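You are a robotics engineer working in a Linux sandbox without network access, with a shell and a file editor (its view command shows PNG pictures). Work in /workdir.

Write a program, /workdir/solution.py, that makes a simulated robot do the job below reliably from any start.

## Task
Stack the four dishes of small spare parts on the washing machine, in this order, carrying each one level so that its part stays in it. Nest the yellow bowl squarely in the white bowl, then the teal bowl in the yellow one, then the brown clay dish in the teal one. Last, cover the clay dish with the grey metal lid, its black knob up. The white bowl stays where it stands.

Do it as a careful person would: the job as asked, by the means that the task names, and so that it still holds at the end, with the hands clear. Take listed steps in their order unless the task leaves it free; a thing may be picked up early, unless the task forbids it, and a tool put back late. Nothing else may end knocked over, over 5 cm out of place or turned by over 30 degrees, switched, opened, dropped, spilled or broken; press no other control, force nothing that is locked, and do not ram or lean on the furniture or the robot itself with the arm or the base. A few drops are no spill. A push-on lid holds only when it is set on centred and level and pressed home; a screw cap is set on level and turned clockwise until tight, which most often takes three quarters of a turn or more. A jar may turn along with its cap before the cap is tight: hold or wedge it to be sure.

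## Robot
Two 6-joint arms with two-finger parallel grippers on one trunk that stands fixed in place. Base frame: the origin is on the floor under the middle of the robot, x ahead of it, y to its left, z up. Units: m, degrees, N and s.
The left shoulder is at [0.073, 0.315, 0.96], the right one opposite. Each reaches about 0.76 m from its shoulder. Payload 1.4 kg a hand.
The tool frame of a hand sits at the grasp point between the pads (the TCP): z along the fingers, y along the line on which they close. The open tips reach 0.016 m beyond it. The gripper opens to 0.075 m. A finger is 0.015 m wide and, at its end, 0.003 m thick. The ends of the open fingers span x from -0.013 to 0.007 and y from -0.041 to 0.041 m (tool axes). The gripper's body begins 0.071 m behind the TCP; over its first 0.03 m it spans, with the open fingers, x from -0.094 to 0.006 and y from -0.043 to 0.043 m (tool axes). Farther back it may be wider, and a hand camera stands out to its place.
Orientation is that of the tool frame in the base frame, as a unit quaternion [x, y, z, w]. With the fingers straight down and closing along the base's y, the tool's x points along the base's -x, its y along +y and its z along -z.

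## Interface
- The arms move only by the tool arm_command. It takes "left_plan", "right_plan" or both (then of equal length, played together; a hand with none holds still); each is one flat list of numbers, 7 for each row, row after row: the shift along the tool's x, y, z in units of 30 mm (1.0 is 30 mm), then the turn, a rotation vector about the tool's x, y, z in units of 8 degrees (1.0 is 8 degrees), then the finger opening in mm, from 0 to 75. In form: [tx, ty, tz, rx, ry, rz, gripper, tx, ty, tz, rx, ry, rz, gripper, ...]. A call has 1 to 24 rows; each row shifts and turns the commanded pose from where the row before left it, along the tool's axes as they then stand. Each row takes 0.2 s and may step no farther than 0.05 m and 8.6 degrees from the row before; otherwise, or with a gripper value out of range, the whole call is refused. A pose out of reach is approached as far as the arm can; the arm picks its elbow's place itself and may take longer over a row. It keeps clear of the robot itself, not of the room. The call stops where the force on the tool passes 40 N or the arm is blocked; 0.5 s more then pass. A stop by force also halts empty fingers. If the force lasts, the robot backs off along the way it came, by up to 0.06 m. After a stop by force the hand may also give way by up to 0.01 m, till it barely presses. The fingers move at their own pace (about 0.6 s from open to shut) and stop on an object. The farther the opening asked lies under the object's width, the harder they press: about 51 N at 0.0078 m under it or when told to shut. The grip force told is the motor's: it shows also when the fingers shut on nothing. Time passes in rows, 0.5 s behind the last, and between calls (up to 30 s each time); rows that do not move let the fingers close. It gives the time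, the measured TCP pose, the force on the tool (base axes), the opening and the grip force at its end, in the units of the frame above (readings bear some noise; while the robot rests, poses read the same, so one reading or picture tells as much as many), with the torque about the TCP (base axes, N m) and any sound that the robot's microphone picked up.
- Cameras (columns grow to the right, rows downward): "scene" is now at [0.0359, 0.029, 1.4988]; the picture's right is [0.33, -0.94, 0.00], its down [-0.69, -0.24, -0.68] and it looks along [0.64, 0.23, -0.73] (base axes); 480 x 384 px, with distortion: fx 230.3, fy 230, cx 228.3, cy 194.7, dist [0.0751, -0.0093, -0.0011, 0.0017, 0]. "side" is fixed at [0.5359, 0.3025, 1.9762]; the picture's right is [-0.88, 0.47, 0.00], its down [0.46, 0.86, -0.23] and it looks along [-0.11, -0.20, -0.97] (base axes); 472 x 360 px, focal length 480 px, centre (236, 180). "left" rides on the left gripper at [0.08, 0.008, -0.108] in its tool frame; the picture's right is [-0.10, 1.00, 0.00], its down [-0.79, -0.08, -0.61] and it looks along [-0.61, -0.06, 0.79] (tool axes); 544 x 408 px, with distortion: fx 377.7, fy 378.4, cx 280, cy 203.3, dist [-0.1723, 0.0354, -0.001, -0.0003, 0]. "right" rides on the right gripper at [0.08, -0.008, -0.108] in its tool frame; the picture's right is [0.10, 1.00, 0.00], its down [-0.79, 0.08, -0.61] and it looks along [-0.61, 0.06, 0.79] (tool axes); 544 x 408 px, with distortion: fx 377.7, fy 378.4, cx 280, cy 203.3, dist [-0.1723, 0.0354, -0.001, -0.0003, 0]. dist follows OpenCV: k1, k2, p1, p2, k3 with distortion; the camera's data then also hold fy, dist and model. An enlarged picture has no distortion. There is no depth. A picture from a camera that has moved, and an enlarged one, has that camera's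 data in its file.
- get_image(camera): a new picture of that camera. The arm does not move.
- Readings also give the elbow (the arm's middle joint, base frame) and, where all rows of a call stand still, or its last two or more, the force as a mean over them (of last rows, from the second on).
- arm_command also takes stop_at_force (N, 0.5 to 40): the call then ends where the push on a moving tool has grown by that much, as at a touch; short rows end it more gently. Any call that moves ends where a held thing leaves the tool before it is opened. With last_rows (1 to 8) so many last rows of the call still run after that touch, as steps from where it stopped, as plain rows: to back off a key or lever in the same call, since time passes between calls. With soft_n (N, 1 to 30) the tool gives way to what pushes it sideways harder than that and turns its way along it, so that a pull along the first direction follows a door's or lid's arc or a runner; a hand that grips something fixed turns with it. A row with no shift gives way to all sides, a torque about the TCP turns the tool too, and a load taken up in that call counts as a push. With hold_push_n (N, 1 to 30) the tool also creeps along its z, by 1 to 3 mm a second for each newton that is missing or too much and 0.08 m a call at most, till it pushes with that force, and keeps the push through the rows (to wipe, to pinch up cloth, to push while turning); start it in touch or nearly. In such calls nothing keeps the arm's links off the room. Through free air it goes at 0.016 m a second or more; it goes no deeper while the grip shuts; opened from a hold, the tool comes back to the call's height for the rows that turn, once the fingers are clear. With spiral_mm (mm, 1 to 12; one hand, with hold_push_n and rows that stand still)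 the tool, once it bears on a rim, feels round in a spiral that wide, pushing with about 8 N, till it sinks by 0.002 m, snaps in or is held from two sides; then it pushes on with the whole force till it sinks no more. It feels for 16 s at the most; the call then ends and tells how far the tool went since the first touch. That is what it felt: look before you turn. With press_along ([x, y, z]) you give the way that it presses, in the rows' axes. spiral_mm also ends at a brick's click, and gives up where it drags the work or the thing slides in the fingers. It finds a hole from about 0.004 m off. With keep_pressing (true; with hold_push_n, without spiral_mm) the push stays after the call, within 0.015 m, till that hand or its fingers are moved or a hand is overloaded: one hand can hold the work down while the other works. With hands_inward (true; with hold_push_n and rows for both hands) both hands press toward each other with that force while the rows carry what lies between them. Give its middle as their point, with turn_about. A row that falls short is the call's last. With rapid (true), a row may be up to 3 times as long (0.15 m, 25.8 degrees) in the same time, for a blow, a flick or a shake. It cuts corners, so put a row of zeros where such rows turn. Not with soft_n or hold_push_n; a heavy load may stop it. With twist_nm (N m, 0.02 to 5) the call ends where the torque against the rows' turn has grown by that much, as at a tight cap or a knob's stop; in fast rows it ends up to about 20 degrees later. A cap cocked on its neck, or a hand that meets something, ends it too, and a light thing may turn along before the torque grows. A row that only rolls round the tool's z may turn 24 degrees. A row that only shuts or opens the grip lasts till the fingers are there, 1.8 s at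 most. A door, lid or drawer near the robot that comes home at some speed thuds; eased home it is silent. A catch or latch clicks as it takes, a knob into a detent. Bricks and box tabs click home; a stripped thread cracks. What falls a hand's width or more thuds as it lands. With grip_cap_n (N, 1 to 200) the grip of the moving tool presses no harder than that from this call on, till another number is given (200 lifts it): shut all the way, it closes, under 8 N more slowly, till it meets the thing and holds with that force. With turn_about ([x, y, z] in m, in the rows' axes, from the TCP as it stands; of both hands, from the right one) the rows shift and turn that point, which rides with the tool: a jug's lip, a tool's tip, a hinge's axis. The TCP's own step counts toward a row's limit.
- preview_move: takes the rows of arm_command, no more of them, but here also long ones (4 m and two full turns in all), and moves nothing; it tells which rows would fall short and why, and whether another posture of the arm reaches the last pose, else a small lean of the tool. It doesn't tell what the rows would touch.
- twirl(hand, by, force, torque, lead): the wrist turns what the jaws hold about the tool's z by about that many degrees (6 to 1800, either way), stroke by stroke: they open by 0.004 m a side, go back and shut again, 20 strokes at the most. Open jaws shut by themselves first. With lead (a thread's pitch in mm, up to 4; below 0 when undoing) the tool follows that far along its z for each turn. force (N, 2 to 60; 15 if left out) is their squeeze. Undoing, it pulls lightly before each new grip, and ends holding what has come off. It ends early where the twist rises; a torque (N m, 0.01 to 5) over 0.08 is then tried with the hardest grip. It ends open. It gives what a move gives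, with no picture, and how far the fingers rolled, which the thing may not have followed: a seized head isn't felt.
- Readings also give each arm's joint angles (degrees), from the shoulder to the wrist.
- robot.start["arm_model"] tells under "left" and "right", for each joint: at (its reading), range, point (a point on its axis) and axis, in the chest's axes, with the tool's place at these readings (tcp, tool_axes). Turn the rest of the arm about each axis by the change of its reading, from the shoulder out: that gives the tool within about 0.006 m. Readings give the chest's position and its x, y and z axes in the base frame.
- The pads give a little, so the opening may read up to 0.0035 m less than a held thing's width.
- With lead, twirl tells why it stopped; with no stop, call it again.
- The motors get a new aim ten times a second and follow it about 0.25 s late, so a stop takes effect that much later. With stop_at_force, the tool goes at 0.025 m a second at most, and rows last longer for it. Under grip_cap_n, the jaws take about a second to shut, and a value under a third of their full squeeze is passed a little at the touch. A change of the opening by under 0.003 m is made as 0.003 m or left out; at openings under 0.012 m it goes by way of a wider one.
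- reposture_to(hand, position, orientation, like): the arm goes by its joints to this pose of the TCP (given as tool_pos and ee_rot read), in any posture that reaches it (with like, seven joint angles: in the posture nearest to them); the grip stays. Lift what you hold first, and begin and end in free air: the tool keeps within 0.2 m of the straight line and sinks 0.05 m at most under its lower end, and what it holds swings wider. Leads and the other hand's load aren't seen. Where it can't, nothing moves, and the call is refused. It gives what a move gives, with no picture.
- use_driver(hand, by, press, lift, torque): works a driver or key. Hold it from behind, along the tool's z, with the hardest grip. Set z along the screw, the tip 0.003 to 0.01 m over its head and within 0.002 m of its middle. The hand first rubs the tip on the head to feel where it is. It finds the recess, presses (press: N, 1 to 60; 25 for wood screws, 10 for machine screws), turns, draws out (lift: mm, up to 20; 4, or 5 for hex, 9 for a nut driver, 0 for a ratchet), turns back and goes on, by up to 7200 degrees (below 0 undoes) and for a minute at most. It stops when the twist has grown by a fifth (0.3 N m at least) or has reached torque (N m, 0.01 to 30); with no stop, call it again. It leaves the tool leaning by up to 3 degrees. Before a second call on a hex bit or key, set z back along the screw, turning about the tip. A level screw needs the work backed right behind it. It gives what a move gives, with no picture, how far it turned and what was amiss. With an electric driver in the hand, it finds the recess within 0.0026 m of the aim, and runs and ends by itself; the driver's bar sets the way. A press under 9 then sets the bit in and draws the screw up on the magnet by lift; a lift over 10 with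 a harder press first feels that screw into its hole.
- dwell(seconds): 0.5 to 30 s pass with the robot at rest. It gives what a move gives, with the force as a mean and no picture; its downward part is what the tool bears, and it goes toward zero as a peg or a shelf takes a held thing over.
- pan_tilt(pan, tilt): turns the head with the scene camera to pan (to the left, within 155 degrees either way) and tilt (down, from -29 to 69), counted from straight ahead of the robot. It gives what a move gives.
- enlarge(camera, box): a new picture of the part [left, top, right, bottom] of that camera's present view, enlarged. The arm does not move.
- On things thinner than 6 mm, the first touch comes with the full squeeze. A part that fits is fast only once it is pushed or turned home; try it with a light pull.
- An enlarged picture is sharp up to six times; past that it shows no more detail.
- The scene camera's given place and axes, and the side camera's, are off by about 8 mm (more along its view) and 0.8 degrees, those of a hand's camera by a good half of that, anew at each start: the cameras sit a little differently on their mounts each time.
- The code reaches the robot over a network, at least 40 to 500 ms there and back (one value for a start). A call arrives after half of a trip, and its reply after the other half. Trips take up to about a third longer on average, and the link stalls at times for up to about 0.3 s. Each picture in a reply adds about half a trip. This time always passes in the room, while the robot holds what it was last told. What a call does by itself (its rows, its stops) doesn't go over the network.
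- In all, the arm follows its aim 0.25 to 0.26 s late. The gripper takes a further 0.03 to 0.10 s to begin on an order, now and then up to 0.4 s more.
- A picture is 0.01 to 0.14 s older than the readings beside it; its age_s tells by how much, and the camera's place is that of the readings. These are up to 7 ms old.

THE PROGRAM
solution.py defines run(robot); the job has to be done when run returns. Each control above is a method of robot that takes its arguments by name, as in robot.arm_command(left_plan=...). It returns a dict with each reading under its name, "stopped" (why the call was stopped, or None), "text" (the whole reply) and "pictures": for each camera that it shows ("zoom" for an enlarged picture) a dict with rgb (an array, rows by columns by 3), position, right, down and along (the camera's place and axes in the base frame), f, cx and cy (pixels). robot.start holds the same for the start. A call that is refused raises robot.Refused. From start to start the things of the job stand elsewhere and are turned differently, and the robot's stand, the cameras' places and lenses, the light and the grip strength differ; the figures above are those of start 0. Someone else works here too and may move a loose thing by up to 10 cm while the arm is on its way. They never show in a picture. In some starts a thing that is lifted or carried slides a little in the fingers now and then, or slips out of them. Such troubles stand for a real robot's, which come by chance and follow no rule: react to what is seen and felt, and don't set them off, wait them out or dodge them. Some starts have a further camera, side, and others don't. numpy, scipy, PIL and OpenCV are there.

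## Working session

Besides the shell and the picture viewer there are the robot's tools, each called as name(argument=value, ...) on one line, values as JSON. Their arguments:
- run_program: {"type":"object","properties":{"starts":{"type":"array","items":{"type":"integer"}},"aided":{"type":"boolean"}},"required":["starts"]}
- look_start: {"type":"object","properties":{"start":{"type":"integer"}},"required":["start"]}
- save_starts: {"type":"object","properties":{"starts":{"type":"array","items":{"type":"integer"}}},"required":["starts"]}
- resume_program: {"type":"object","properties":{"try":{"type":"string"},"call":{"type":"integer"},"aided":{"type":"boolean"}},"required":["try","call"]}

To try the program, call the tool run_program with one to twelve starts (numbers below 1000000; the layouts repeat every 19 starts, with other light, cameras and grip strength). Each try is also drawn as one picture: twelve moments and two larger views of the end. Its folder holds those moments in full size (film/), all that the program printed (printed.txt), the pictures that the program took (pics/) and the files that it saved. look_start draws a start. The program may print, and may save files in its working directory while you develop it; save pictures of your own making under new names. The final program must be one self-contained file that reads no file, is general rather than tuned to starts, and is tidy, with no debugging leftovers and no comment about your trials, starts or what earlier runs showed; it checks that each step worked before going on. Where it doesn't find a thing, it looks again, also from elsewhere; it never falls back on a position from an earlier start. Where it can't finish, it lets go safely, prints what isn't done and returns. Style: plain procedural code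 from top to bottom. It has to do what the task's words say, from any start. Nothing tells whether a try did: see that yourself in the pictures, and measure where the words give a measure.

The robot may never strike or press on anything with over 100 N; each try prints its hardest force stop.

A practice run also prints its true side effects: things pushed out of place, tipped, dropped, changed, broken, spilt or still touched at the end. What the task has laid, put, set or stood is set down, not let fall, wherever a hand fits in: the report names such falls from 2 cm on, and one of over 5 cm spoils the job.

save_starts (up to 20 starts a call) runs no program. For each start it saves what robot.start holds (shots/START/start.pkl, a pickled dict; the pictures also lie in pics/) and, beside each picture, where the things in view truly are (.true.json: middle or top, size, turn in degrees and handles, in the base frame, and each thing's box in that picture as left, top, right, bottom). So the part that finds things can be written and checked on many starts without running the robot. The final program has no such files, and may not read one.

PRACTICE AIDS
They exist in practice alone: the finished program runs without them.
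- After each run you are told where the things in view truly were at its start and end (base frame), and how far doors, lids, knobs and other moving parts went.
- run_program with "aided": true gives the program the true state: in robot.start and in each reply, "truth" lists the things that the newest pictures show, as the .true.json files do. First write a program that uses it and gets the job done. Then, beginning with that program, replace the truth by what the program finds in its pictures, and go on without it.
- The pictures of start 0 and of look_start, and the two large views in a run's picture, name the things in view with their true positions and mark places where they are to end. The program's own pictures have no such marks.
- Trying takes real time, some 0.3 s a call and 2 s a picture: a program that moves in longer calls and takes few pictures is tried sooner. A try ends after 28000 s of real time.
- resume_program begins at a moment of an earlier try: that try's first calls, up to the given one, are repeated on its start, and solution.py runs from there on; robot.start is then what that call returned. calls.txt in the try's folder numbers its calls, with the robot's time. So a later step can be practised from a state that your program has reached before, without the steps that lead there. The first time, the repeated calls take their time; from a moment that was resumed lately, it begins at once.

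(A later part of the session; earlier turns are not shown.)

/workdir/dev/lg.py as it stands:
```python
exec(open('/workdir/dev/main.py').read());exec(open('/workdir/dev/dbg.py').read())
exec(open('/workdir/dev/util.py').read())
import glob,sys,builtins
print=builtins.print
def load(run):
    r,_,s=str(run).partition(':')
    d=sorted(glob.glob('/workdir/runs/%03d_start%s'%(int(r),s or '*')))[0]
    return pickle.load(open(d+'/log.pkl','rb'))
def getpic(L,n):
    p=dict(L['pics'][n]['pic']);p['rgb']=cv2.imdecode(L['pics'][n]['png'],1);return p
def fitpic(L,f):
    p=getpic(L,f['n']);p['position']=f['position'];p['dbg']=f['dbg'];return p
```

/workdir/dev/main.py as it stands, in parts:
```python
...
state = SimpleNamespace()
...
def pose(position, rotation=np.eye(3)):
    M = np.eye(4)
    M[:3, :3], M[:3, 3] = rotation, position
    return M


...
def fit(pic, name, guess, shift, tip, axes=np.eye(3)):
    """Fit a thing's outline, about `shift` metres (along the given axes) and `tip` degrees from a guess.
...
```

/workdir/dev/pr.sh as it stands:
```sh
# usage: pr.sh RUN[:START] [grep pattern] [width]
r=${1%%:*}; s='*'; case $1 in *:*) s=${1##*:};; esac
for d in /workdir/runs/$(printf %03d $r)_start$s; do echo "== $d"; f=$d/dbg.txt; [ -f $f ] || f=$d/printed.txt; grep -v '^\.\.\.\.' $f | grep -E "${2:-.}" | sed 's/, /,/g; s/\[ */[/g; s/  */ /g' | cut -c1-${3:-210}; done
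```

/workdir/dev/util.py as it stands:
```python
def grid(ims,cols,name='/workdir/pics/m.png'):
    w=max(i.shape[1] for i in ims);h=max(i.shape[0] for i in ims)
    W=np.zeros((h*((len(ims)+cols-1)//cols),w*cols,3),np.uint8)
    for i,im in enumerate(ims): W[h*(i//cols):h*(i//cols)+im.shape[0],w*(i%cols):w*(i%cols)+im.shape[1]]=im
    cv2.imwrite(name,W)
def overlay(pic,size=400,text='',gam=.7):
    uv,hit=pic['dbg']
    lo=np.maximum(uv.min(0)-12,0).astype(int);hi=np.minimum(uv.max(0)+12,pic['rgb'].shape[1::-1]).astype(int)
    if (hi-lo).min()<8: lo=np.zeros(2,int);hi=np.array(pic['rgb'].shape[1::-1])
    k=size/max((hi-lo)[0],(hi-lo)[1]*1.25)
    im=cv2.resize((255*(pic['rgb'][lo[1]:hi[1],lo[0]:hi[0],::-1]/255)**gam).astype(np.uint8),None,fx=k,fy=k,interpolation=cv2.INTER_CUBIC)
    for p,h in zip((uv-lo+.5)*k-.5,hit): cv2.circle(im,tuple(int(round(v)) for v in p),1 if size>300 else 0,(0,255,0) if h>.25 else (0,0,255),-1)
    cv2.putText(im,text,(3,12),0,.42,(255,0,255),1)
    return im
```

```bash
cd /workdir && sed -n 420,916p dev/main.py
```

```text
        seen, match, _ = fit(hand_picture(hand), "fingers", tool, 0.005, 0.01)
        if match > 0.6:
            state.mount[hand] = tool[:3, :3].T @ (seen[:3, 3] - tool[:3, 3])


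def head_look(name, guess, shift, tip):
    """The pose of a thing that stands free, as the head sees it near a guess; None if it isn't there."""
    pic = head_picture(apply(guess, (0, 0, 0.035)))
    seen, match = best_fit(pic, name, guess, shift, tip)
    return seen if match > 0.55 * CLEAR[name] and looks_right(pic, name, seen) else None


def look_from_hand(hand):
    """A picture of the worktop from the hand's camera."""
    swing(hand, tool_pose(hand, (heading(hand, np.array([0.6, 0.07])), -10, 90, 70, 0, 0)))
    pic = hand_picture(hand)
    park(hand)
    return pic


def find(name, *guesses):
    """Find a thing afresh: where it is expected, else all over the worktop, from the head and then from each hand."""
    guesses += (state.where[name],) if name in state.where else ()
    for guess in guesses:
        seen = head_look(name, guess, 0.008, 4)
        if seen is not None:
            return seen
    feet = {round(z, 2) for z in [state.worktop] + [M[2, 3] for M in guesses]}
    taken = [M[:2, 3] for other, M in state.where.items() if other != name and other not in state.stack]
    for viewer in ("head", "left", "right", "head"):
        pic = head_picture() if viewer == "head" else look_from_hand(viewer)
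        for guess in (guess for foot in sorted(feet) for guess in likely_places(pic, name, foot)):
            if any(np.linalg.norm(place - guess[:2, 3]) < 0.07 for place in taken):
                continue
            seen = head_look(name, guess, 0.015, 2)
            if seen is None and viewer != "head":
                near, match = best_fit(pic, name, guess, 0.015, 4)
                seen = near if match > 0.6 * CLEAR[name] and looks_right(pic, name, near) else None
            if seen is not None:
                return seen
    raise Setback(f"the {WORDS[name]} is nowhere to be seen")


# ---------------------------------------------------------------------------- moving

def reading(hand):
    return pose(state.reply[hand + "_tool_pos"], Rotation.from_quat(state.reply[hand + "_ee_rot"]).as_matrix())


def follow(hand, poses, openings=None, **options):
    """Send the tool through these poses, one a row, leading each joint by its play."""
    openings = openings or [state.opening[hand]] * len(poses)
    for first in range(0, len(poses), 24):
        plan, aim, sent, lead = [], state.aim[hand], state.sent[hand], state.lead[hand]
        for goal, opening in zip(poses[first:first + 24], openings[first:first + 24]):
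            q = joints(hand, goal)[0]
            change = q - joints(hand, aim)[0]
            lead = lead + (PLAY * np.sign(change) - lead) * np.minimum(abs(change) / 0.35, 1)
            led = tool_pose(hand, q + lead) @ np.linalg.inv(tool_pose(hand, q)) @ goal
            step = np.linalg.inv(sent) @ led
            plan += [*step[:3, 3] / 0.03, *Rotation.from_matrix(step[:3, :3]).as_rotvec(degrees=True) / 8, opening]
            aim, sent = goal, led
        state.reply = state.robot.arm_command(**{hand + "_plan": [float(v) for v in plan]}, **options)
        state.aim[hand], state.sent[hand], state.lead[hand], state.opening[hand] = aim, sent, lead, opening
        dbg_move(hand)  #DBG
        if state.reply["stopped"] or "out of reach" in state.reply["text"]:
            start_from_reading(hand)
            raise Setback(f"the {hand} arm didn't get there: {state.reply['stopped'] or 'out of reach'}")


def start_from_reading(hand):
    state.aim[hand], state.sent[hand], state.lead[hand] = reading(hand), reading(hand), np.zeros(6)


def eased(path, pace):
    """Poses along path(0..1) that start and end gently and lie at most `pace` metres apart."""
    probes = [path(s) for s in np.linspace(0, 1, 21)]
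    longest = max(max(np.linalg.norm(shift), 0.25 * np.linalg.norm(rotation)) for shift, rotation in map(gap, probes, probes[1:]))
    count = max(2, math.ceil(20 * longest * 1.6 / pace))
    return [path(0.5 - 0.5 * math.cos(math.pi * k / count)) for k in range(1, count + 1)]


def move(hand, goal, pace=0.02):
    start = state.aim[hand]
    follow(hand, eased(lambda s: blend(start, goal, s), pace))


def swing(hand, goal):
    """Go to a pose joint by joint, so that the whole way is within reach."""
    a, b = joints(hand, state.aim[hand])[0], joints(hand, goal)[0]
    follow(hand, eased(lambda s: tool_pose(hand, a + s * (b - a)), 0.028))


def steer(hand, goal, pace=0.015, within=0.0015, tries=5):
    """Bring the tool's reading to a pose, making up for sag and friction."""
    for _ in range(tries):
        shift, rotation = gap(reading(hand), goal)
        if np.linalg.norm(shift) < within and np.linalg.norm(rotation) < 8 * within:
            break
        aim = pose(state.aim[hand][:3, 3] + shift, spin(rotation) @ state.aim[hand][:3, :3])
        lead = np.linalg.norm(gap(goal, aim)[0])
        move(hand, blend(goal, aim, min(1, (0.04 if state.held else 0.02) / max(lead, 1e-6))), pace)


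def set_fingers(hand, *openings, **options):
    follow(hand, [state.aim[hand]] * len(openings), list(openings), **options)


def drawn_back(hand, tool):
    """A pose high and near the shoulder, with the arm pointing the same way."""
    return tool_pose(hand, (joints(hand, tool)[0][0], -10, 90, 45, 0, 0))


def park(hand):
    swing(hand, tool_pose(hand, (35 * HANDS[hand], 0, 80, 55, 0, 0)))
    set_fingers(hand, 75)
    state.busy = None


# ---------------------------------------------------------------------------- planning

def seat_on(name, below):
    """Where a thing comes to rest on the one below it: bowls level, the lid flat on the rim."""
    base = state.where[below]
    R = base[:3, :3] if name == "lid" else np.eye(3)
    return pose(rim_middle(below, base) + R[:, 2] * (SEAT[name] - RIM[below][1]), R)


def above(below):
    return pose(rim_middle(below, state.where[below]) + (0, 0, 0.025))


def on_stack(name):
    return np.linalg.norm(state.where[name][:2, 3] - state.where[state.stack[-1]][:2, 3]) < 0.1


def grip_in_dish(name, side, tilt, bite):
    """The tool in the frame of a dish that it holds by the knob, or by the wall on the dish's +x side."""
    lean = 0 if name == "lid" else WALL_LEAN
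    R = turn("y", lean) @ turn("z", -90 * side) @ turn("y", 180 - tilt)
    if name == "lid":
        return pose((0, 0, KNOB_HEIGHT), R)
    bite = min(bite, 0.047 * math.cos(math.radians(tilt)))
    corner = (0.068 - bite * math.tan(math.radians(lean)), -side * bite * math.tan(math.radians(tilt)) / 2, RIM[name][1] - bite)
    return pose(corner - R @ (0.007, 0, 0.016), R)


def facing(hand, M, bearing):
    """A dish's pose, turned about its axis so that its +x side lies at this bearing from the arm's heading."""
    return pose(M[:3, 3], upright_to(M[:3, 2]) @ turn("z", heading(hand, M[:3, 3]) + bearing))


def clearance(tool, balls, names):
    """The least distance of balls on the tool from the worktop and from the named things."""
    points = apply(tool, balls[:, :3])
    least = points[:, 2] - state.worktop - 0.008
    for name in names:
        foot = state.where[name][:3, 3]
        away = np.linalg.norm(points[:, :2] - foot[:2], axis=1)
        solids = ((0.083, 0.012), (0.055, 0.021), (0.017, 0.046)) if name == "lid" else ((RIM[name][0], RIM[name][1] + 0.002),)
        for radius, height in solids:
            beside, over = away - radius, points[:, 2] - foot[2] - height
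            least = np.minimum(least, np.where((beside > 0) & (over > 0), np.hypot(beside, over), np.maximum(beside, over)))
    return (least - balls[:, 3]).min()


def strain(hand, tools, balls, names):
    """A cost that grows as poses come near the end of the arm's reach or near other things."""
    spare = min(joints(hand, tool)[1] for tool in tools)
    room = min(clearance(tool, balls, names) for tool in tools)
    return (max(0, 0.03 - spare) / 0.01) ** 2 + (max(0, 0.022 - room) / 0.006) ** 2 + 100 * (spare < 0) + 100 * (room < 0.003)


def choose_grip(name, below):
    """The hand, grip and bearings that best serve both to pick a thing up and to lower it on the stack."""
    others = [other for other in state.where if other != name]
    source, seat, bite = state.where[name], seat_on(name, below), BITE[name]
    if on_stack(name):
        bite = np.clip(rim_middle(name, source)[2] - rim_middle(below, state.where[below])[2] - 0.004, 0.01, bite)
    plans = []
    for hand, side, tilt in itertools.product(HANDS, (1, -1), range(35, 66, 5)):
        grip = grip_in_dish(name, side, tilt, bite)
        picks, places = [], []
        for bearing in side * (np.arange(60, 121, 15) if name == "lid" else np.arange(110, 161, 10)):
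            bias = abs(abs(bearing) - (90 if name == "lid" else 125)) / 60
            failures = sum(tried[:2] == (name, hand) and abs(tried[2] - bearing) < 15 for tried in state.failed)
            dish = facing(hand, source, bearing)
            tool, sunken = dish @ grip, -15 * dish[2, 0] * on_stack(name)
            tools = (backed(tool, 0.09), backed(tool, 0.045), tool, shifted(tool, (0, 0, 0.02)))
            picks.append((bias + sunken + max(0, failures - 0.5) + strain(hand, tools, np.r_[BODY, FINGERS], others), bearing))
            tools = [facing(hand, M, bearing) @ grip for M in (above(below), seat)]
            places.append((bias + strain(hand, tools + [backed(tools[1], 0.05)], BODY, others), bearing))
        cost = min(picks)[0] + min(places)[0] + abs(tilt - 42) / 12 + 1.5 * (side != HANDS[hand])
        plans.append(SimpleNamespace(cost=cost, hand=hand, grip=grip, pick=min(picks)[1], place=min(places)[1]))
        plans[-1].tilt = tilt  #DBG
    best = min(plans, key=lambda plan: plan.cost)  #DBG
    print("plan", name, best.hand, best.pick, best.place, best.tilt, round(best.cost, 1))  #DBG
    return min(plans, key=lambda plan: plan.cost)


def within_reach(hand, tool, spare=0.012):
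    """The pose, drawn in toward the shoulder as far as the arm needs."""
    inward = -turn("z", heading(hand, tool[:3, 3]))[:, 0]
    for pull in np.arange(0, 0.12, 0.005):
        if joints(hand, shifted(tool, pull * inward))[1] >= spare:
            return shifted(tool, pull * inward)
    return tool


# ---------------------------------------------------------------------------- the steps

def hand_look(hand, name, guess, shift, tip, bearing=None):
    """A thing's pose as the hand's camera sees it, near a guess.

    With the bearing of a hand that is already at it, the view is too close to tell distance or tilt, and these are kept.
    """
    pic = hand_picture(hand)
    if bearing is None:
        seen, match = best_fit(pic, name, guess, shift, tip)
    else:
        seen, match, _ = fit(pic, name, guess, shift * np.array([1, 0.15, 0.8]), tip, facing(hand, guess, bearing)[:3, :3])
    if match < 0.4 * CLEAR[name] or not looks_right(pic, name, seen):
        raise Setback("it is no longer where it was seen")
    return seen


def pick_up(name, plan):
    """Close in on a thing by the hand's camera and grip it."""
    hand, seen = plan.hand, state.where[name]
    view = backed(facing(hand, seen, plan.pick) @ plan.grip, 0.10)
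    state.busy = hand
    swing(hand, drawn_back(hand, view))
    swing(hand, within_reach(hand, shifted(view, (0, 0, 0.06))))
    move(hand, within_reach(hand, view))
    calibrate(hand)
    seen = hand_look(hand, name, seen, 0.015, 4)
    steer(hand, backed(facing(hand, seen, plan.pick) @ plan.grip, 0.045), within=0.003, tries=3)
    if name != "lid":
        set_fingers(hand, 45)
    seen = hand_look(hand, name, seen, 0.005, 2)
    for _ in range(3):
        steer(hand, facing(hand, seen, plan.pick) @ plan.grip, within=0.002)
        seen = hand_look(hand, name, seen, 0.004, 0.1, plan.pick)
        miss = np.linalg.norm(gap(reading(hand), facing(hand, seen, plan.pick) @ plan.grip)[0])
        if miss < 0.003:
            break
    if miss > 0.008:
        raise Setback("the fingers don't get round it")
    dbg_truth("before close", name, hand)  #DBG
    set_fingers(hand, *((60, 50, 0) if name == "lid" else np.arange(36, 0, -3.5)), 0, grip_cap_n=5)
    dbg_truth("touch", name, hand)  #DBG
    set_fingers(hand, 0, 0, grip_cap_n=SQUEEZE[name])
    dbg_truth("closed", name, hand)  #DBG
    if not gripping(hand):
        raise Setback("the fingers shut on nothing")
    felt = facing(hand, seen, plan.pick)
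    state.held = SimpleNamespace(name=name, hand=hand, hold=np.linalg.inv(reading(hand)) @ felt, trail=[],
                                 shift=rim_middle(name, state.where[name]) - rim_middle(name, felt),
                                 rotation=upright_to(state.where[name][:3, 2]) @ upright_to(felt[:3, 2]).T)


def gripping(hand):
    return state.opening[hand] == 0 and state.reply[hand + "_grip_width"] > 0.0008


def watch(shift=0.004, tip=2, note=True):
    """See from the head where the held thing is, and note how that differs from the arm's reading."""
    held = state.held
    if not gripping(held.hand):
        raise Setback("it slipped out of the fingers")
    felt = reading(held.hand) @ held.hold
    R = held.rotation @ felt[:3, :3]
    guess = pose(rim_middle(held.name, felt) + held.shift - R[:, 2] * RIM[held.name][1], R)
    held.picture = head_picture(apply(guess, (0, 0, 0.025)))
    seen, match = best_fit(held.picture, held.name, guess, shift, tip)
    if match < 0.35 * CLEAR[held.name]:
        raise Setback("the head doesn't see it in the hand")
    if note:
        held.shift = rim_middle(held.name, seen) - rim_middle(held.name, felt)
        held.rotation = upright_to(seen[:3, 2]) @ upright_to(felt[:3, 2]).T
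    return seen


def carry_to(goal, bearing, pace=0.012, within=0.0012, tries=4):
    """Bring the held thing to a pose as the head sees it."""
    held = state.held
    R = held.rotation.T @ facing(held.hand, goal, bearing)[:3, :3]
    dish = pose(rim_middle(held.name, goal) - held.shift - R[:, 2] * RIM[held.name][1], R)
    steer(held.hand, within_reach(held.hand, dish @ np.linalg.inv(held.hold), 0.008), pace, within, tries)


def leaned(M, bearing):
    """A pose of the held thing, tipped back by the few degrees that keep the elbow bent at the end of its reach."""
    held = state.held
    axis = turn("z", heading(held.hand, M[:3, 3]))[:, 1]
    for lean in range(MOST_LEAN + 1):
        goal = pose(M[:3, 3], spin(-math.radians(lean) * axis) @ M[:3, :3])
        if joints(held.hand, facing(held.hand, goal, bearing) @ np.linalg.inv(held.hold))[1] > 0.022:
            break
    return goal


def lift(plan):
    """Take the gripped thing just clear of where it stands and see that it has come along."""
    held = state.held
    held.trail.append(reading(held.hand))
    carry_to(shifted(state.where[held.name], (0, 0, 0.016)), plan.pick, 0.008, 0.003, 3)
    watch(0.008, 4)
    dbg_truth("lifted", held.name, held.hand)  #DBG
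    held.trail.append(reading(held.hand))


def bring_over(below, plan):
    """Carry the held thing up beside the stack, then over its middle."""
    held = state.held
    source, over = state.where[held.name], above(below)
    way = (over[:3, 3] - state.home[held.name][:3, 3]) * (1, 1, 0)
    distance = np.linalg.norm(way)
    beside = shifted(over, -way * np.clip(0.175 / distance, 1 - 0.05 / distance, 1))
    if on_stack(held.name):
        halfway = pose((*source[:2, 3], over[2, 3]))
    else:
        halfway = pose(blend(shifted(source, (0, 0, 0.016)), beside, 0.5)[:3, 3])
    carry_to(leaned(halfway, plan.pick), plan.pick, tries=1)
    held.trail.append(reading(held.hand))
    beside = leaned(beside, plan.place)
    carry_to(beside, plan.place, within=0.004, tries=2)
    watch(0.006, 3)
    dbg_truth("beside", held.name, held.hand)  #DBG
    held.trail.append(reading(held.hand))
    seen = head_look(below, state.where[below], 0.004, 2)
    if seen is not None:
        state.where[below] = seen
    over = leaned(above(below), plan.place)
    for share in (0.3, 1):
        carry_to(blend(beside, over, share), plan.place, tries=1)
        dbg_truth("way", held.name, held.hand)  #DBG
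    for _ in range(3):
        seen = watch(0.005, 2)
        print("   over", ((seen[:3, 3] - over[:3, 3]) * 1000).round(1), round(tipped(seen), 1))  #DBG
        if np.linalg.norm(gap(seen, over)[0]) < 0.006 and tipped(seen, over) < 2.5:
            break
        carry_to(over, plan.place, within=0.002, tries=2)
    held.trail.append(reading(held.hand))
    seen, match, _ = fit(held.picture, below, state.where[below], 0.003, 0.5)
    if match < COVERED[below] or np.linalg.norm(gap(seen, state.where[below])[0][:2]) > 0.008:
        if state.doubted.get(below) is None or np.linalg.norm(gap(state.doubted[below], state.where[below])[0]) > 0.004:
            state.doubted[below] = state.where[below]
            raise Setback(f"the {WORDS[below]} doesn't show under it")


def bear_down(seat, bearing):
    """Lower the held thing in small steps, level and centred, till what lies under it bears all its weight."""
    name, hand, excess = state.held.name, state.held.hand, 0
    carry_to(leaned(shifted(seat, (0, 0, 0.026)), bearing), bearing, within=0.002, tries=2)
    seen = watch()
    for _ in range(25):
        off = rim_middle(name, seen) - rim_middle(name, seat)
        aside, tool, aim = np.linalg.norm(off[:2]), reading(hand), state.aim[hand]
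        step = 0.004 if aside < 0.002 or excess else 0.002
        touching, sag = excess > 0.002, aim[2, 3] - tool[2, 3]
        relief = np.clip(sag, 0, step) * touching
        aim = blend(aim, tool, relief / max(sag, 1e-6))  # the arm unbends as the load leaves it
        pivot = rim_middle(name, tool @ state.held.hold)
        if not touching or aside > 0.003:
            aim = pose(pivot - 0.7 * off * (1, 1, 0), spin(0.7 * np.cross(seen[:3, 2], seat[:3, 2]))) @ pose(-pivot) @ aim
        move(hand, shifted(aim, (0, 0, relief - step)))
        felt = pivot - rim_middle(name, reading(hand) @ state.held.hold)
        before, seen = seen, watch(0.003, 1.5, note=off[2] > 0.015)
        sunk = (felt[2] + before[2, 3] - seen[2, 3]) / 2
        excess = 0 if sunk > 0.7 * step else excess + step - sunk
        print("   bear", ((rim_middle(name, seen) - rim_middle(name, seat)) * 1000).round(1), np.degrees(seen[:2, 2]).round(1), "sunk %.1f excess %.1f" % (sunk * 1000, excess * 1000))  #DBG
        dbg_truth("down", name, hand)  #DBG
        if sunk < 0.0015 and sag < 0.008 and excess > (0.007 if off[2] < 0.012 and aside < 0.003 else 0.013):
            break
        if off[2] < -0.022:
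            raise Setback("nothing bears it where it should come to rest")
    if seen[2, 3] > seat[2, 3] + 0.016:
        raise Setback("it comes to rest too high")
    move(hand, shifted(reading(hand), (0, 0, 0.001)))


def let_go(hand):
    """Open the fingers a little, draw the hand away and park it."""
    if state.opening[hand] == 0:
        width = 1000 * state.reply[hand + "_grip_width"]
        set_fingers(hand, width + 11, width + 11, width + 11)
        state.held = None
        move(hand, within_reach(hand, shifted(backed(state.aim[hand], 0.004), (0, 0, 0.008)), 0.008))
        set_fingers(hand, width + 20)
    if state.aim[hand][2, 3] < 1.1 and state.busy == hand:
        move(hand, within_reach(hand, shifted(backed(state.aim[hand], 0.04), (0, 0, 0.008)), 0.008), 0.01)
        move(hand, within_reach(hand, shifted(backed(state.aim[hand], 0.06), (0, 0, 0.02))))
        swing(hand, drawn_back(hand, state.aim[hand]))
    park(hand)


def put_on(name, below):
    """One go at setting a thing on the stack; the hands are clear afterwards."""
    plan = choose_grip(name, below)
    try:
        pick_up(name, plan)
        lift(plan)
        bring_over(below, plan)
        dbg_snap("over " + name, plan)  #DBG
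        bear_down(seat_on(name, below), plan.place)
        dbg_truth("seated", name, plan.hand)  #DBG
        let_go(plan.hand)
        dbg_truth("clear", name, plan.hand)  #DBG
    except (Setback, state.robot.Refused) as setback:
        print(f"The {WORDS[name]}: {setback}.")
        dbg_truth("SETBACK", name, plan.hand)  #DBG
        state.failed.append((name, plan.hand, plan.pick))
        back_out()


def back_out():
    """After a setback: put back what is still held the way it came, and take the hand away."""
    for _ in range(4):
        hand = state.busy
        if hand is None:
            return
        try:
            while state.held and gripping(hand) and state.held.trail:
                steer(hand, state.held.trail[-1], 0.012, 0.003, 3)
                if len(state.held.trail) == 1:
                    move(hand, shifted(state.aim[hand], (0, 0, -0.008)))
                state.held.trail.pop()
            let_go(hand)
        except (Setback, state.robot.Refused) as setback:
            print(f"Backing out: {setback}.")
    if state.busy:
        raise Setback(f"the {state.busy} arm can't get clear")


def sits_squarely(name, below, most_tilt):
    """Whether a thing, as last seen, is seated on the one below it. A level bowl at the seat's height can only be nested."""
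    seat = seat_on(name, below)
    off = rim_middle(name, state.where[name]) - rim_middle(name, seat)
    print("   stands?", name, (off * 1000).round(1), np.degrees(state.where[name][:2, 2]).round(1))  #DBG
    centred = np.linalg.norm(off[:2]) < (0.007 if name == "lid" else 0.11)
    return centred and -0.01 < off[2] < 0.012 and tipped(state.where[name], seat) < most_tilt


def follow_stack(name):
    """Note that the stack stands under this thing."""
    for lower in state.stack:
        if lower != name:
            state.where[lower] = pose((*rim_middle(name, state.where[name])[:2], state.where[lower][2, 3]), state.where[lower][:3, :3])


def stack_up():
    goes = dict.fromkeys(ORDER, 0)
    while len(state.stack) < len(ORDER):
        below, name = ORDER[len(state.stack) - 1:len(state.stack) + 1]
        if goes[name] == 6:
            raise Setback(f"the {WORDS[name]} won't go on the stack")
        goes[name] += 1
        dbg_snap("begin " + name, None)  #DBG
        put_on(name, below)
        state.where[name] = find(name, seat_on(name, below))
        if sits_squarely(name, below, 8 if goes[name] < 3 else 11):
            follow_stack(name)
            state.stack.append(name)
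        elif not on_stack(name):
            state.home[name] = state.where[name]
            state.where[below] = find(below)
            if below != "white" and not sits_squarely(below, state.stack[-2], 11):
                state.stack.pop()
            else:
                follow_stack(below)
        for other in ORDER[ORDER.index(name) + 1:]:
            state.where[other] = state.home[other] = find(other)


def run(robot):
    state.robot, state.reply, state.head = robot, robot.start, robot.start["pictures"]["scene"]
    state.aim, state.sent, state.lead = {}, {}, {}
    for hand in HANDS:
        start_from_reading(hand)
    state.opening = {hand: 75 for hand in HANDS}
    state.mount, state.where, state.doubted, state.failed = {}, {}, {}, []
    state.stack, state.worktop, state.busy, state.held = ["white"], WORKTOP, None, None
    try:
        for hand in HANDS:
            move(hand, shifted(state.aim[hand], (0, 0, 0.09)))
            park(hand)
            calibrate(hand)
        for name in ORDER[1:] + ORDER[:1]:
            state.where[name] = find(name)
        state.worktop = np.median([M[2, 3] for M in state.where.values()])
        state.home = dict(state.where)
        stack_up()
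        print("Done: the dishes are stacked and covered.")
    except (Setback, robot.Refused) as trouble:
        print(f"Giving up: {trouble}.")
        print("Not stacked: " + ", ".join(WORDS[name] for name in ORDER[len(state.stack):]) + ".")
```

```bash
cd /workdir && cat dev/dbg.py; cat dev/pp.py; ls runs/024_*/ | head -30; ls runs | tail -30
```

```text
import pickle, traceback
np.set_printoptions(precision=4, suppress=True, linewidth=160)
LOG = dict(pics=[], fits=[], moves=[], snaps=[])
CALLS = [0]
import builtins
OUT = []
def print(*a):
    OUT.append(" ".join(str(v) for v in a))
def dbg_names(things):
    out = {}
    for t in things or ():
        n = {"bowl": "white", "clay bowl": "clay", "pot lid": "lid", "coat button": "button", "tap washer": "washer", "thread reel": "reel", "hex nut": "nut"}.get(t["name"])
        if t["name"] == "plastic bowl":
            n = "plastic"
            for u in things:
                if u["name"] in ("mill bowl", "fruit bowl") and np.linalg.norm(np.subtract(u["top"], t["centre"])) < 0.0295 and abs(np.linalg.norm(np.subtract(u["top"], t["centre"])) - 0.028) < 0.0016:
                    n = "yellow" if u["name"] == "mill bowl" else "teal"
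        if t["name"] == "breakfast bowl":
            out.setdefault("white", dict(centre=[t["top"][0], t["top"][1], t["top"][2] + 0.028], tilt=-1, yaw=t["yaw"]))
        if n:
            out[n] = t
    return out
def dbg_pic(reply, cam):
    pic = list(reply["pictures"].values())[0]
    pic["n"] = len(LOG["pics"])
    state.truth = dbg_names(reply.get("truth"))
    LOG["pics"].append(dict(cam=cam, pic={k: v for k, v in pic.items() if k != "rgb"}, png=cv2.imencode(".png", pic["rgb"])[1], truth=state.truth, t=state.reply["time_s"],
                            tools={h: reading(h) for h in HANDS}))
def dbg_fit(pic, name, guess, shift, tip, M, match, doubt):
    LOG["fits"].append(dict(n=pic.get("n"), position=pic["position"], name=name, guess=guess, shift=shift, tip=tip, M=M, match=match, doubt=doubt, dbg=pic["dbg"]))
    if pic.get("n") is None or not hasattr(state, "reply") or (len(LOG["fits"]) > 1 and LOG["fits"][-2]["n"] == pic["n"] and LOG["fits"][-2]["name"] == name and match < LOG["fits"][-2]["match"] + 0.08):
        return
    t = getattr(state, "truth", {}).get(name)
    err = "" if not t else " err %s" % ((apply(M, (0, 0, {"clay": 0.028, "lid": 0.023}.get(name, 0.033))) - t["centre"]) * 1000).round(0)
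    print("  fit %d %s %s d %s tilt %s m %.2f c %d dbt %.1f%s" % (pic["n"], LOG["pics"][pic["n"]]["cam"], name, ((rim_middle(name, M) - rim_middle(name, guess)) * 1000).round(1),
          np.degrees(M[:2, 2]).round(1) if name != "fingers" else "", match, looks_right(pic, name, M), doubt * 1000, err))
def dbg_move(hand):
    r = state.reply
    LOG["moves"].append(dict(hand=hand, aim=state.aim[hand], sent=state.sent[hand], read=reading(hand), t=r["time_s"], force=r[hand + "_wrist_force"], q=r.get(hand + "_joint angles"), width=r[hand + "_grip_width"], truth=dbg_names(r.get("truth"))))
    for k, v in r.items():
        if any(w in k for w in ("reach", "sound", "hear", "micro")) or (k == "stopped" and v):
            print("  !! t", r["time_s"], k, v)
def dbg_truth(tag, name, hand):
    r = state.reply
    t = dbg_names(r.get("truth"))
    print(" ", tag, "t", r["time_s"], "w", r[hand + "_grip_width"], r[hand + "_finger_force"], "F", r[hand + "_wrist_force"], "lag", (gap(state.aim[hand], reading(hand))[0] * 1000).round(0),
          *["| %s %s %s %s" % (n, t[n]["centre"], t[n].get("tilt"), t[n].get("yaw")) for n in (ORDER[ORDER.index(name) - 1], name) if n in t],
          *["| part %s %s" % ((np.subtract(t[p]["centre"], t[name]["centre"])[:2] * 1000).round(), t[p]["tilt"]) for p in [dict(yellow="button", teal="washer", clay="reel").get(name)] if p in t and name in t])
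def dbg_snap(tag, plan):
    keep = {k: v for k, v in vars(state).items() if k not in ("robot", "reply", "truth")}
    keep["head"] = {k: (np.zeros(v.shape, np.uint8)[:, :, :0] if k == "rgb" else v) for k, v in state.head.items() if k not in ("soft", "dbg")}
    if keep.get("held"):
        keep["held"] = SimpleNamespace(**{k: v for k, v in vars(keep["held"]).items() if k != "picture"})
    LOG["snaps"].append((tag, CALLS[0], pickle.dumps((keep, plan))))
    print("snap", tag, "call", CALLS[0])
class Counting:
    def __init__(self, robot):
        self.robot = robot
    def __getattr__(self, name):
        f = getattr(self.robot, name)
        if name in ("start", "Refused"):
            return f
        def call(**k):
            CALLS[0] += 1
            return f(**k)
        return call
def dbg_jumps():
    last = {}
    for m in sorted(LOG["moves"] + LOG["pics"], key=lambda m: m["t"]):
        tools = list(m["tools"].values()) if "tools" in m else [m["read"]]
        for n in ORDER:
            t = m["truth"].get(n)
            if not t:
                continue
            c = np.array(t["centre"])
            near = min(np.linalg.norm(T[:3, 3] - c) for T in tools)
            if n in last and np.linalg.norm(c - last[n][1]) > 0.012 and near > 0.1 and last[n][2] > 0.1:
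                print("!! jump", n, "t", last[n][0], m["t"], last[n][1], c, "tool %.2f -> %.2f" % (last[n][2], near))
            last[n] = m["t"], c, near
plain_run = run
def run(robot):
    try:
        plain_run(Counting(robot))
    except Exception:
        print(traceback.format_exc())
    dbg_jumps()
    pickle.dump(LOG, open("log.pkl", "wb"))
    open("dbg.txt", "w").write("\n".join(OUT) + "\n")
    builtins.print("\n".join(l[:120] for l in OUT if l.startswith(("The ", "Not", "Trace", "Done")) or "!!" in l or l.startswith(("Back", "Giving"))))
exec(open('/workdir/dev/lg.py').read())
cols=int(sys.argv[1]);w=int(sys.argv[2]);ims=[]
for a in sys.argv[3:]:
    if ':' in a: L=load(a)
    elif a[0]=='f':
        fs=[f for f in L['fits'] if f['n']==int(a[1:])]
        f=max(fs,key=lambda f:f['match']+.08*(f is fs[0]));ims.append(overlay(fitpic(L,f),w,'%d %s %.2f'%(f['n'],f['name'],f['match'])))
    else:
        im=getpic(L,int(a))['rgb'][...,::-1];k=w/im.shape[1];im=cv2.resize(im,None,fx=k,fy=k,interpolation=cv2.INTER_AREA).copy();cv2.putText(im,a,(3,14),0,.5,(255,0,255),1);ims.append(im)
grid(ims,cols)
runs/024_start38/:
calls.txt
dbg.txt
film
film.png
log.pkl
pics
printed.txt
solution.py

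runs/024_start39/:
calls.txt
dbg.txt
film
film.png
log.pkl
pics
printed.txt
solution.py

runs/024_start40/:
calls.txt
dbg.txt
film
film.png
log.pkl
pics
printed.txt
solution.py

018_start2
018_start7
018_start8
018_start9
019_start10
019_start12
019_start13
019_start15
019_start16
019_start18
020_start16
020_start18
020_start3
021_start15
022_start15
023_start11
023_start3
023_start5
024_start38
024_start39
024_start40
024_start41
024_start42
024_start43
024_start44
024_start45
024_start46
024_start47
024_start48
024_start49
```

```bash
cd /workdir && python3 dev/pp.py 3 520 24:49 f57 f58 f59 && cp pics/m.png pics/m49.png; sh dev/pr.sh 24:38 | grep -n -A14 "plan lid" | cut -c1-220; for s in 43 45; do sh dev/pr.sh 24:$s | grep -A8 "plan lid" | cut -c1-220; done
```

```text
185:plan lid left 90 90 40 0.2
186- fit 79 left lid d [-4.2 -2.1 13.8] tilt [-0.4 3. ] m 0.80 c 1 dbt 0.5 err [-4. -11. 11.]
187- fit 80 left lid d [-8.8 -3.3 8. ] tilt [-1.4 2.7] m 0.17 c 1 dbt 1.0 err [-62. -50. 19.]
188-The lid: it is no longer where it was seen.
189- SETBACK t 244.1 w 0.0748 0.0 F [0.6,-0.7,2.3] lag [-0. -1. -1.] | clay [0.51,0.117,0.96] 1 74.0 | lid [0.499,-0.06,0.873] 0 91.0
190- fit 81 scene lid d [-6.6 12.2 -12.3] tilt [0.2 8. ] m 0.31 c 0 dbt 2.0 err [8. 180. 121.]
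191- fit 81 scene lid d [8.6 10.8 -35.1] tilt [-7.2 7.6] m 0.41 c 0 dbt 2.4 err [21. 179. 98.]
192- fit 82 scene lid d [-10.4 8.8 -7.2] tilt [-0.7 -3. ] m 0.10 c 0 dbt 4.3 err [-59. -37. -10.]
193- fit 82 scene lid d [48.7 34.8 0.4] tilt [0. -0.1] m 0.87 c 1 dbt 1.3 err [0. -11. -3.]
194- stands? lid [-13.8 -176.1 -136.1] [0. -0.1]
195- fit 83 scene clay d [0.1 0. -0.1] tilt [-0.5 0.4] m 0.69 c 1 dbt 1.1 err [3. -12. -5.]
196- stands? clay [2.3 1. 2.3] [-0.5 0.4]
197-snap begin lid call 221
198:plan lid left 120 90 40 0.7
199- fit 84 left lid d [-0.9 0.3 10.4] tilt [-0.4 3. ] m 0.82 c 1 dbt 0.5 err [-1. -9. 8.]
200- fit 85 left lid d [0.1 1.7 -0.2] tilt [-0.5 2.7] m 0.78 c 1 dbt 0.4 err [-1. -8. 8.]
201- fit 86 left lid d [-0.3 2.1 -0.5] tilt [-0.6 2.7] m 0.71 c 1 dbt 0.2 err [-1. -6. 7.]
202- before close t 276.3 w 0.0748 0.0 F [-7.4,6.5,-1.1] lag [-1. -0. -3.] | clay [0.51,0.117,0.96] 1 74.0 | lid [0.499,-0.06,0.873] 0 91.0
203- touch t 280.3 w 0.0326 4.6 F [0.6,-1.8,1.4] lag [2. -2. -1.] | clay [0.51,0.117,0.96] 1 74.0 | lid [0.498,-0.063,0.873] 0 90.0
204- closed t 281.2 w 0.0323 27.6 F [1.0,-1.5,1.8] lag [1. -3. -1.] | clay [0.51,0.117,0.96] 1 74.0 | lid [0.498,-0.063,0.873] 0 91.0
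205- fit 87 scene lid d [0.5 -2.5 -2.7] tilt [-0.6 -0.4] m 0.53 c 1 dbt 1.4 err [1. -10. -4.]
206- lifted t 284.5 w 0.0323 27.6 F [-2.0,0.6,-3.9] lag [-3. 2. -12.] | clay [0.51,0.117,0.96] 1 74.0 | lid [0.498,-0.063,0.886] 0 90.0
207- fit 88 scene lid d [-1.8 -1. -1.4] tilt [-4. 3.9] m 0.55 c 1 dbt 1.5 err [1. -10. -4.]
208- beside t 292.7 w 0.0323 27.5 F [-0.2,-0.3,-2.0] lag [-2. -0. -16.] | clay [0.51,0.117,0.96] 1 74.0 | lid [0.494,-0.057,1.024] 6 61.0
209- fit 89 scene clay d [-0.2 -0. 0.4] tilt [-0.5 0.2] m 0.35 c 1 dbt 1.8 err [3. -12. -4.]
210- way t 295.6 w 0.0306 28.3 F [9.5,-6.8,4.5] lag [-2. -0. -12.] | clay [0.51,0.117,0.96] 1 74.0 | lid [0.499,-0.006,1.037] 6 66.0
211- way t 299.5 w 0.0269 26.6 F [5.6,-3.3,2.6] lag [-4. -1. -10.] | clay [0.51,0.117,0.96] 1 74.0 | lid [0.504,0.114,1.035] 3 76.0
212- fit 90 scene lid d [-3.1 -2.3 -1.6] tilt [-1.9 1.7] m 0.66 c 1 dbt 1.3 err [4. -11. -3.]
plan lid left 90 90 45 0.4
 fit 74 left lid d [0.5 6.3 -5.9] tilt [1.3 0.1] m 0.80 c 1 dbt 0.9 err [6. 4. -2.]
 fit 75 left lid d [5.7 3.2 5.9] tilt [1.2 1.3] m 0.10 c 0 dbt 1.6 err [-37. 28. 4.]
 fit 75 left lid d [-13.7 4.4 35.6] tilt [8.7 1. ] m 0.24 c 0 dbt 0.5 err [-54. 29. 34.]
The lid: it is no longer where it was seen.
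 SETBACK t 254.7 w 0.0751 0.1 F [-4.4,4.3,-1.0] lag [-2. 1. -1.] | clay [0.51,0.057,0.967] 3 77.0 | lid [0.487,-0.142,0.873] 0 -90.0
 fit 76 scene lid d [-9.5 -12. -12. ] tilt [0.9 -9.9] m 0.33 c 0 dbt 2.7 err [21. 178. 136.]
 fit 76 scene lid d [51.8 7.9 -72.8] tilt [-3.8 -1.1] m 0.67 c 0 dbt 2.7 err [81. 200. 76.]
 fit 77 scene lid d [-8.6 6.7 -5.5] tilt [1.1 -1.7] m 0.11 c 0 dbt 4.6 err [-52. 25. -1.]
--
plan lid left 105 90 45 0.9
 fit 79 left lid d [1.4 7.6 -3. ] tilt [0.7 0.5] m 0.85 c 1 dbt 0.8 err [6. 4. 1.]
 fit 80 left lid d [-1.7 -3.6 -0.2] tilt [0.8 0.5] m 0.77 c 1 dbt 0.4 err [4. 1. 1.]
 fit 81 left lid d [0.2 -0.3 0.8] tilt [0.8 0.4] m 0.66 c 1 dbt 0.2 err [4. 0. 2.]
 before close t 290.7 w 0.0751 0.2 F [-8.6,9.4,-1.1] lag [-1. 1. -0.] | clay [0.51,0.057,0.967] 3 77.0 | lid [0.487,-0.142,0.873] 0 -90.0
 touch t 294.9 w 0.0331 5.4 F [-1.0,2.2,0.4] lag [-2. 1. -2.] | clay [0.51,0.057,0.967] 3 77.0 | lid [0.488,-0.141,0.873] 0 -90.0
 closed t 295.9 w 0.0326 30.7 F [-2.4,1.1,-0.4] lag [-1. 1. -2.] | clay [0.51,0.057,0.967] 3 77.0 | lid [0.488,-0.141,0.873] 0 -90.0
 fit 82 scene lid d [1.2 1.1 -2.3] tilt [-1. -0.3] m 0.49 c 1 dbt 1.5 err [5. -4. 3.]
 lifted t 298.5 w 0.0326 30.1 F [5.1,-5.9,0.5] lag [-1. 3. -8.] | clay [0.51,0.057,0.967] 3 77.0 | lid [0.488,-0.141,0.888] 0 -90.0
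plan lid left 90 90 45 0.3
 fit 77 left lid d [7.1 -4. 2.8] tilt [-2.9 -0.7] m 0.79 c 1 dbt 0.7 err [4. -8. 10.]
 fit 78 left lid d [1.8 -4.5 5.8] tilt [-2.1 -2.5] m 0.12 c 1 dbt 1.3 err [-40. -40. 16.]
The lid: it is no longer where it was seen.
 SETBACK t 333.4 w 0.0749 0.1 F [-5.0,5.6,-0.8] lag [-3. 1. 1.] | clay [0.569,0.104,0.96] 4 75.0 | lid [0.526,-0.11,0.873] 0 -120.0
 fit 79 scene lid d [-3.2 4.5 -12.2] tilt [-0.6 -2.4] m 0.30 c 0 dbt 3.3 err [34. 214. 131.]
 fit 80 scene lid d [7.2 5.6 5.7] tilt [-2.1 0.2] m 0.09 c 0 dbt 4.1 err [-42. -25. 13.]
 fit 80 scene lid d [46. 26.6 0.1] tilt [-0.2 0. ] m 0.89 c 1 dbt 1.3 err [-3. -4. 7.]
 stands? lid [-40. -213.9 -136.3] [-0.2 0. ]
--
plan lid left 90 90 45 0.8
 fit 82 left lid d [8. -2.3 2.8] tilt [-2.8 -1.1] m 0.78 c 1 dbt 0.6 err [5. -6. 10.]
 fit 83 left lid d [-4.5 -3.6 -1. ] tilt [-2.8 -1. ] m 0.67 c 1 dbt 0.4 err [0. -10. 9.]
 fit 84 left lid d [-2. -1.1 -0.8] tilt [-2.8 -1. ] m 0.65 c 1 dbt 0.2 err [-2. -11. 8.]
 before close t 378.8 w 0.0749 0.1 F [-2.3,3.2,0.9] lag [-1. -1. 4.] | clay [0.569,0.104,0.96] 4 75.0 | lid [0.526,-0.11,0.873] 0 -120.0
 touch t 384.2 w 0.0331 7.2 F [-4.5,3.7,-0.7] lag [-3. -1. -0.] | clay [0.569,0.104,0.96] 4 75.0 | lid [0.526,-0.111,0.873] 0 -120.0
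 closed t 385.5 w 0.0326 27.9 F [0.3,-0.4,0.3] lag [-1. -2. 0.] | clay [0.569,0.104,0.96] 4 75.0 | lid [0.528,-0.112,0.873] 0 -120.0
 fit 85 scene lid d [1.3 -2.7 -1. ] tilt [-1. 0.] m 0.50 c 1 dbt 1.5 err [-3. -4. 7.]
 lifted t 388.9 w 0.0326 27.8 F [9.6,-9.6,0.8] lag [-3. 2. -3.] | clay [0.569,0.104,0.96] 4 75.0 | lid [0.529,-0.112,0.89] 0 -120.0
```

View /workdir/pics/m49.png

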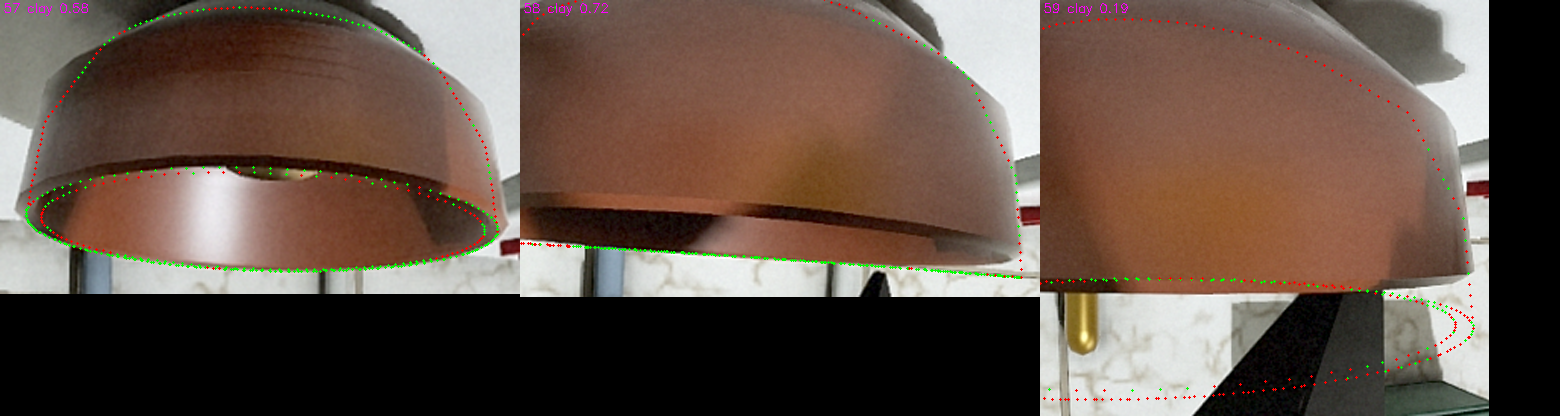

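```bash
cd /workdir && cat dev/t6.py; cat dev/lg.py; python3 - <<'E'
import pickle,glob
for s in (47,48,49,40):
    L=pickle.load(open(f'runs/024_start{s}/log.pkl','rb'))
    for p in L['pics']:
        if 'clay' in p['truth']:
            print(s,p['truth']['clay']);break
E
```

```text
# replay the fits of each lowering with and without masking: drift of the error against the truth
exec(open('/workdir/dev/lg.py').read())
np.set_printoptions(precision=0,suppress=True,linewidth=220,floatmode='fixed')
dbg_fit=lambda *a:None
for run in sys.argv[1:]:
    L=load(run)
    for tag,call,blob in L['snaps']:
        if not tag.startswith('over'): continue
        keep,plan=pickle.loads(blob);name=tag.split()[1]
        if name=='lid': continue
        held=keep['held'];hand=held.hand
        t0=None
        # first picture after the snapshot: the one whose aim matches
        for m in L['moves']:
            if m['hand']==hand and np.allclose(m['aim'],keep['aim'][hand]): t0=m['t'];break
        seq=[]
        for n,p in enumerate(L['pics']):
            if p['t']>t0+.5 and p['cam']=='scene':
                w=[m for m in L['moves'] if m['t']<=p['t']][-1]
                if w['width']>.011 or w['hand']!=hand: break
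                seq.append(n)
        if len(seq)<3: continue
        out=[]
        for mask in (0,1):
            state.where=dict(keep['where']) if mask else {}
            sh,rot=held.shift,held.rotation;errs=[];ms=[]
            for n in seq:
                p=L['pics'][n];felt=p['tools'][hand]@held.hold;R=rot@felt[:3,:3]
                guess=pose(rim_middle(name,felt)+sh-R[:,2]*RIM[name][1],R)
                seen,match=best_fit(getpic(L,n),name,guess,.003,1.5)
                sh=rim_middle(name,seen)-rim_middle(name,felt);rot=upright_to(seen[:3,2])@upright_to(felt[:3,2]).T
                if name in p['truth']: errs.append((apply(seen,(0,0,.028 if name=='clay' else .033))-p['truth'][name]['centre'])*1000);ms.append(match)
            out.append('%s m %.2f>%.2f'%(errs[-1]-errs[0],ms[0],ms[-1]))
        print(run,name,hand,len(seq),'| plain',out[0],'| masked',out[1],flush=True)
exec(open('/workdir/dev/main.py').read());exec(open('/workdir/dev/dbg.py').read())
exec(open('/workdir/dev/util.py').read())
import glob,sys,builtins
print=builtins.print
def load(run):
    r,_,s=str(run).partition(':')
    d=sorted(glob.glob('/workdir/runs/%03d_start%s'%(int(r),s or '*')))[0]
    return pickle.load(open(d+'/log.pkl','rb'))
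def getpic(L,n):
    p=dict(L['pics'][n]['pic']);p['rgb']=cv2.imdecode(L['pics'][n]['png'],1);return p
def fitpic(L,f):
    p=getpic(L,f['n']);p['position']=f['position'];p['dbg']=f['dbg'];return p
47 {'name': 'clay bowl', 'centre': [0.736, 0.28, 0.878], 'size': [0.14, 0.14, 0.056], 'yaw': 90.0, 'tilt': 0, 'foot_top_z': [0.85, 0.906]}
48 {'name': 'clay bowl', 'centre': [0.68, 0.148, 0.878], 'size': [0.14, 0.14, 0.056], 'yaw': 90.0, 'tilt': 0, 'foot_top_z': [0.85, 0.906]}
49 {'name': 'clay bowl', 'centre': [0.73, 0.24, 0.878], 'size': [0.14, 0.14, 0.056], 'yaw': 90.0, 'tilt': 0, 'foot_top_z': [0.85, 0.906]}
40 {'name': 'clay bowl', 'centre': [0.707, 0.28, 0.878], 'size': [0.14, 0.14, 0.056], 'yaw': 90.0, 'tilt': 0, 'foot_top_z': [0.85, 0.906]}
```

```bash
cd /workdir && cat > dev/t7.py <<'E'
exec(open('/workdir/dev/lg.py').read())
np.set_printoptions(precision=1,suppress=True,linewidth=220)
dbg_fit=lambda *a:None
state.where={}
L=load('24:49')
ims=[]
for n in (57,58,59):
    f=[f for f in L['fits'] if f['n']==n][0]
    p=fitpic(L,f)
    print(n,'cam over rim',(p['position'][2]-.906)*1000,'guess',f['guess'][:3,3]*1000)
    res=[]
    for dx in (-.01,0,.01):
      for dz in (-.01,0,.01,.02):
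        g=pose((.73+dx,.24,.85+dz))
        M,m,d=fit(p,'clay',g,.005,2)
        res.append((m,M,p['dbg']))
    res.sort(key=lambda r:-r[0])
    for m,M,_ in res[:4]: print('   ',round(m,2),(M[:3,3]-(.73,.24,.85))*1000,np.degrees(M[:2,2]))
    p['dbg']=res[0][2];ims.append(overlay(p,520,str(n)))
grid(ims,3)
E
python3 dev/t7.py
```

```text
57 cam over rim 52.81807715458997 guess [728.3 228.6 862.1]
    0.58 [15.6 -1.1 17.7] [-3.9  1.7]
    0.58 [15.6 -1.1 17.7] [-3.9  1.7]
    0.58 [15.9 -1.  17.7] [-3.9  1.7]
    0.58 [15.8 -1.1 17.7] [-3.9  1.7]
58 cam over rim 17.354629381399867 guess [745.9 239.  867.7]
    0.76 [ 4.3  1.1 20.1] [-1.3  1.7]
    0.75 [ 2.2 -2.6 20.2] [-1.2  1.8]
    0.72 [-8.  -3.3 20. ] [-1.3  1.8]
    0.7 [ 6.1 -2.5 17.5] [-3.8  1.3]
59 cam over rim 0.6254515968265872 guess [737.1 243.1 870.1]
    0.63 [16.3 -2.9 22.3] [-9.4  1.2]
    0.61 [ 2.  -5.6 19.6] [-9.9  0.8]
    0.53 [ 9.2  2.3 22. ] [-8.6  1.2]
    0.52 [ 9.4  0.2 22.1] [-8.6  1.2]
```

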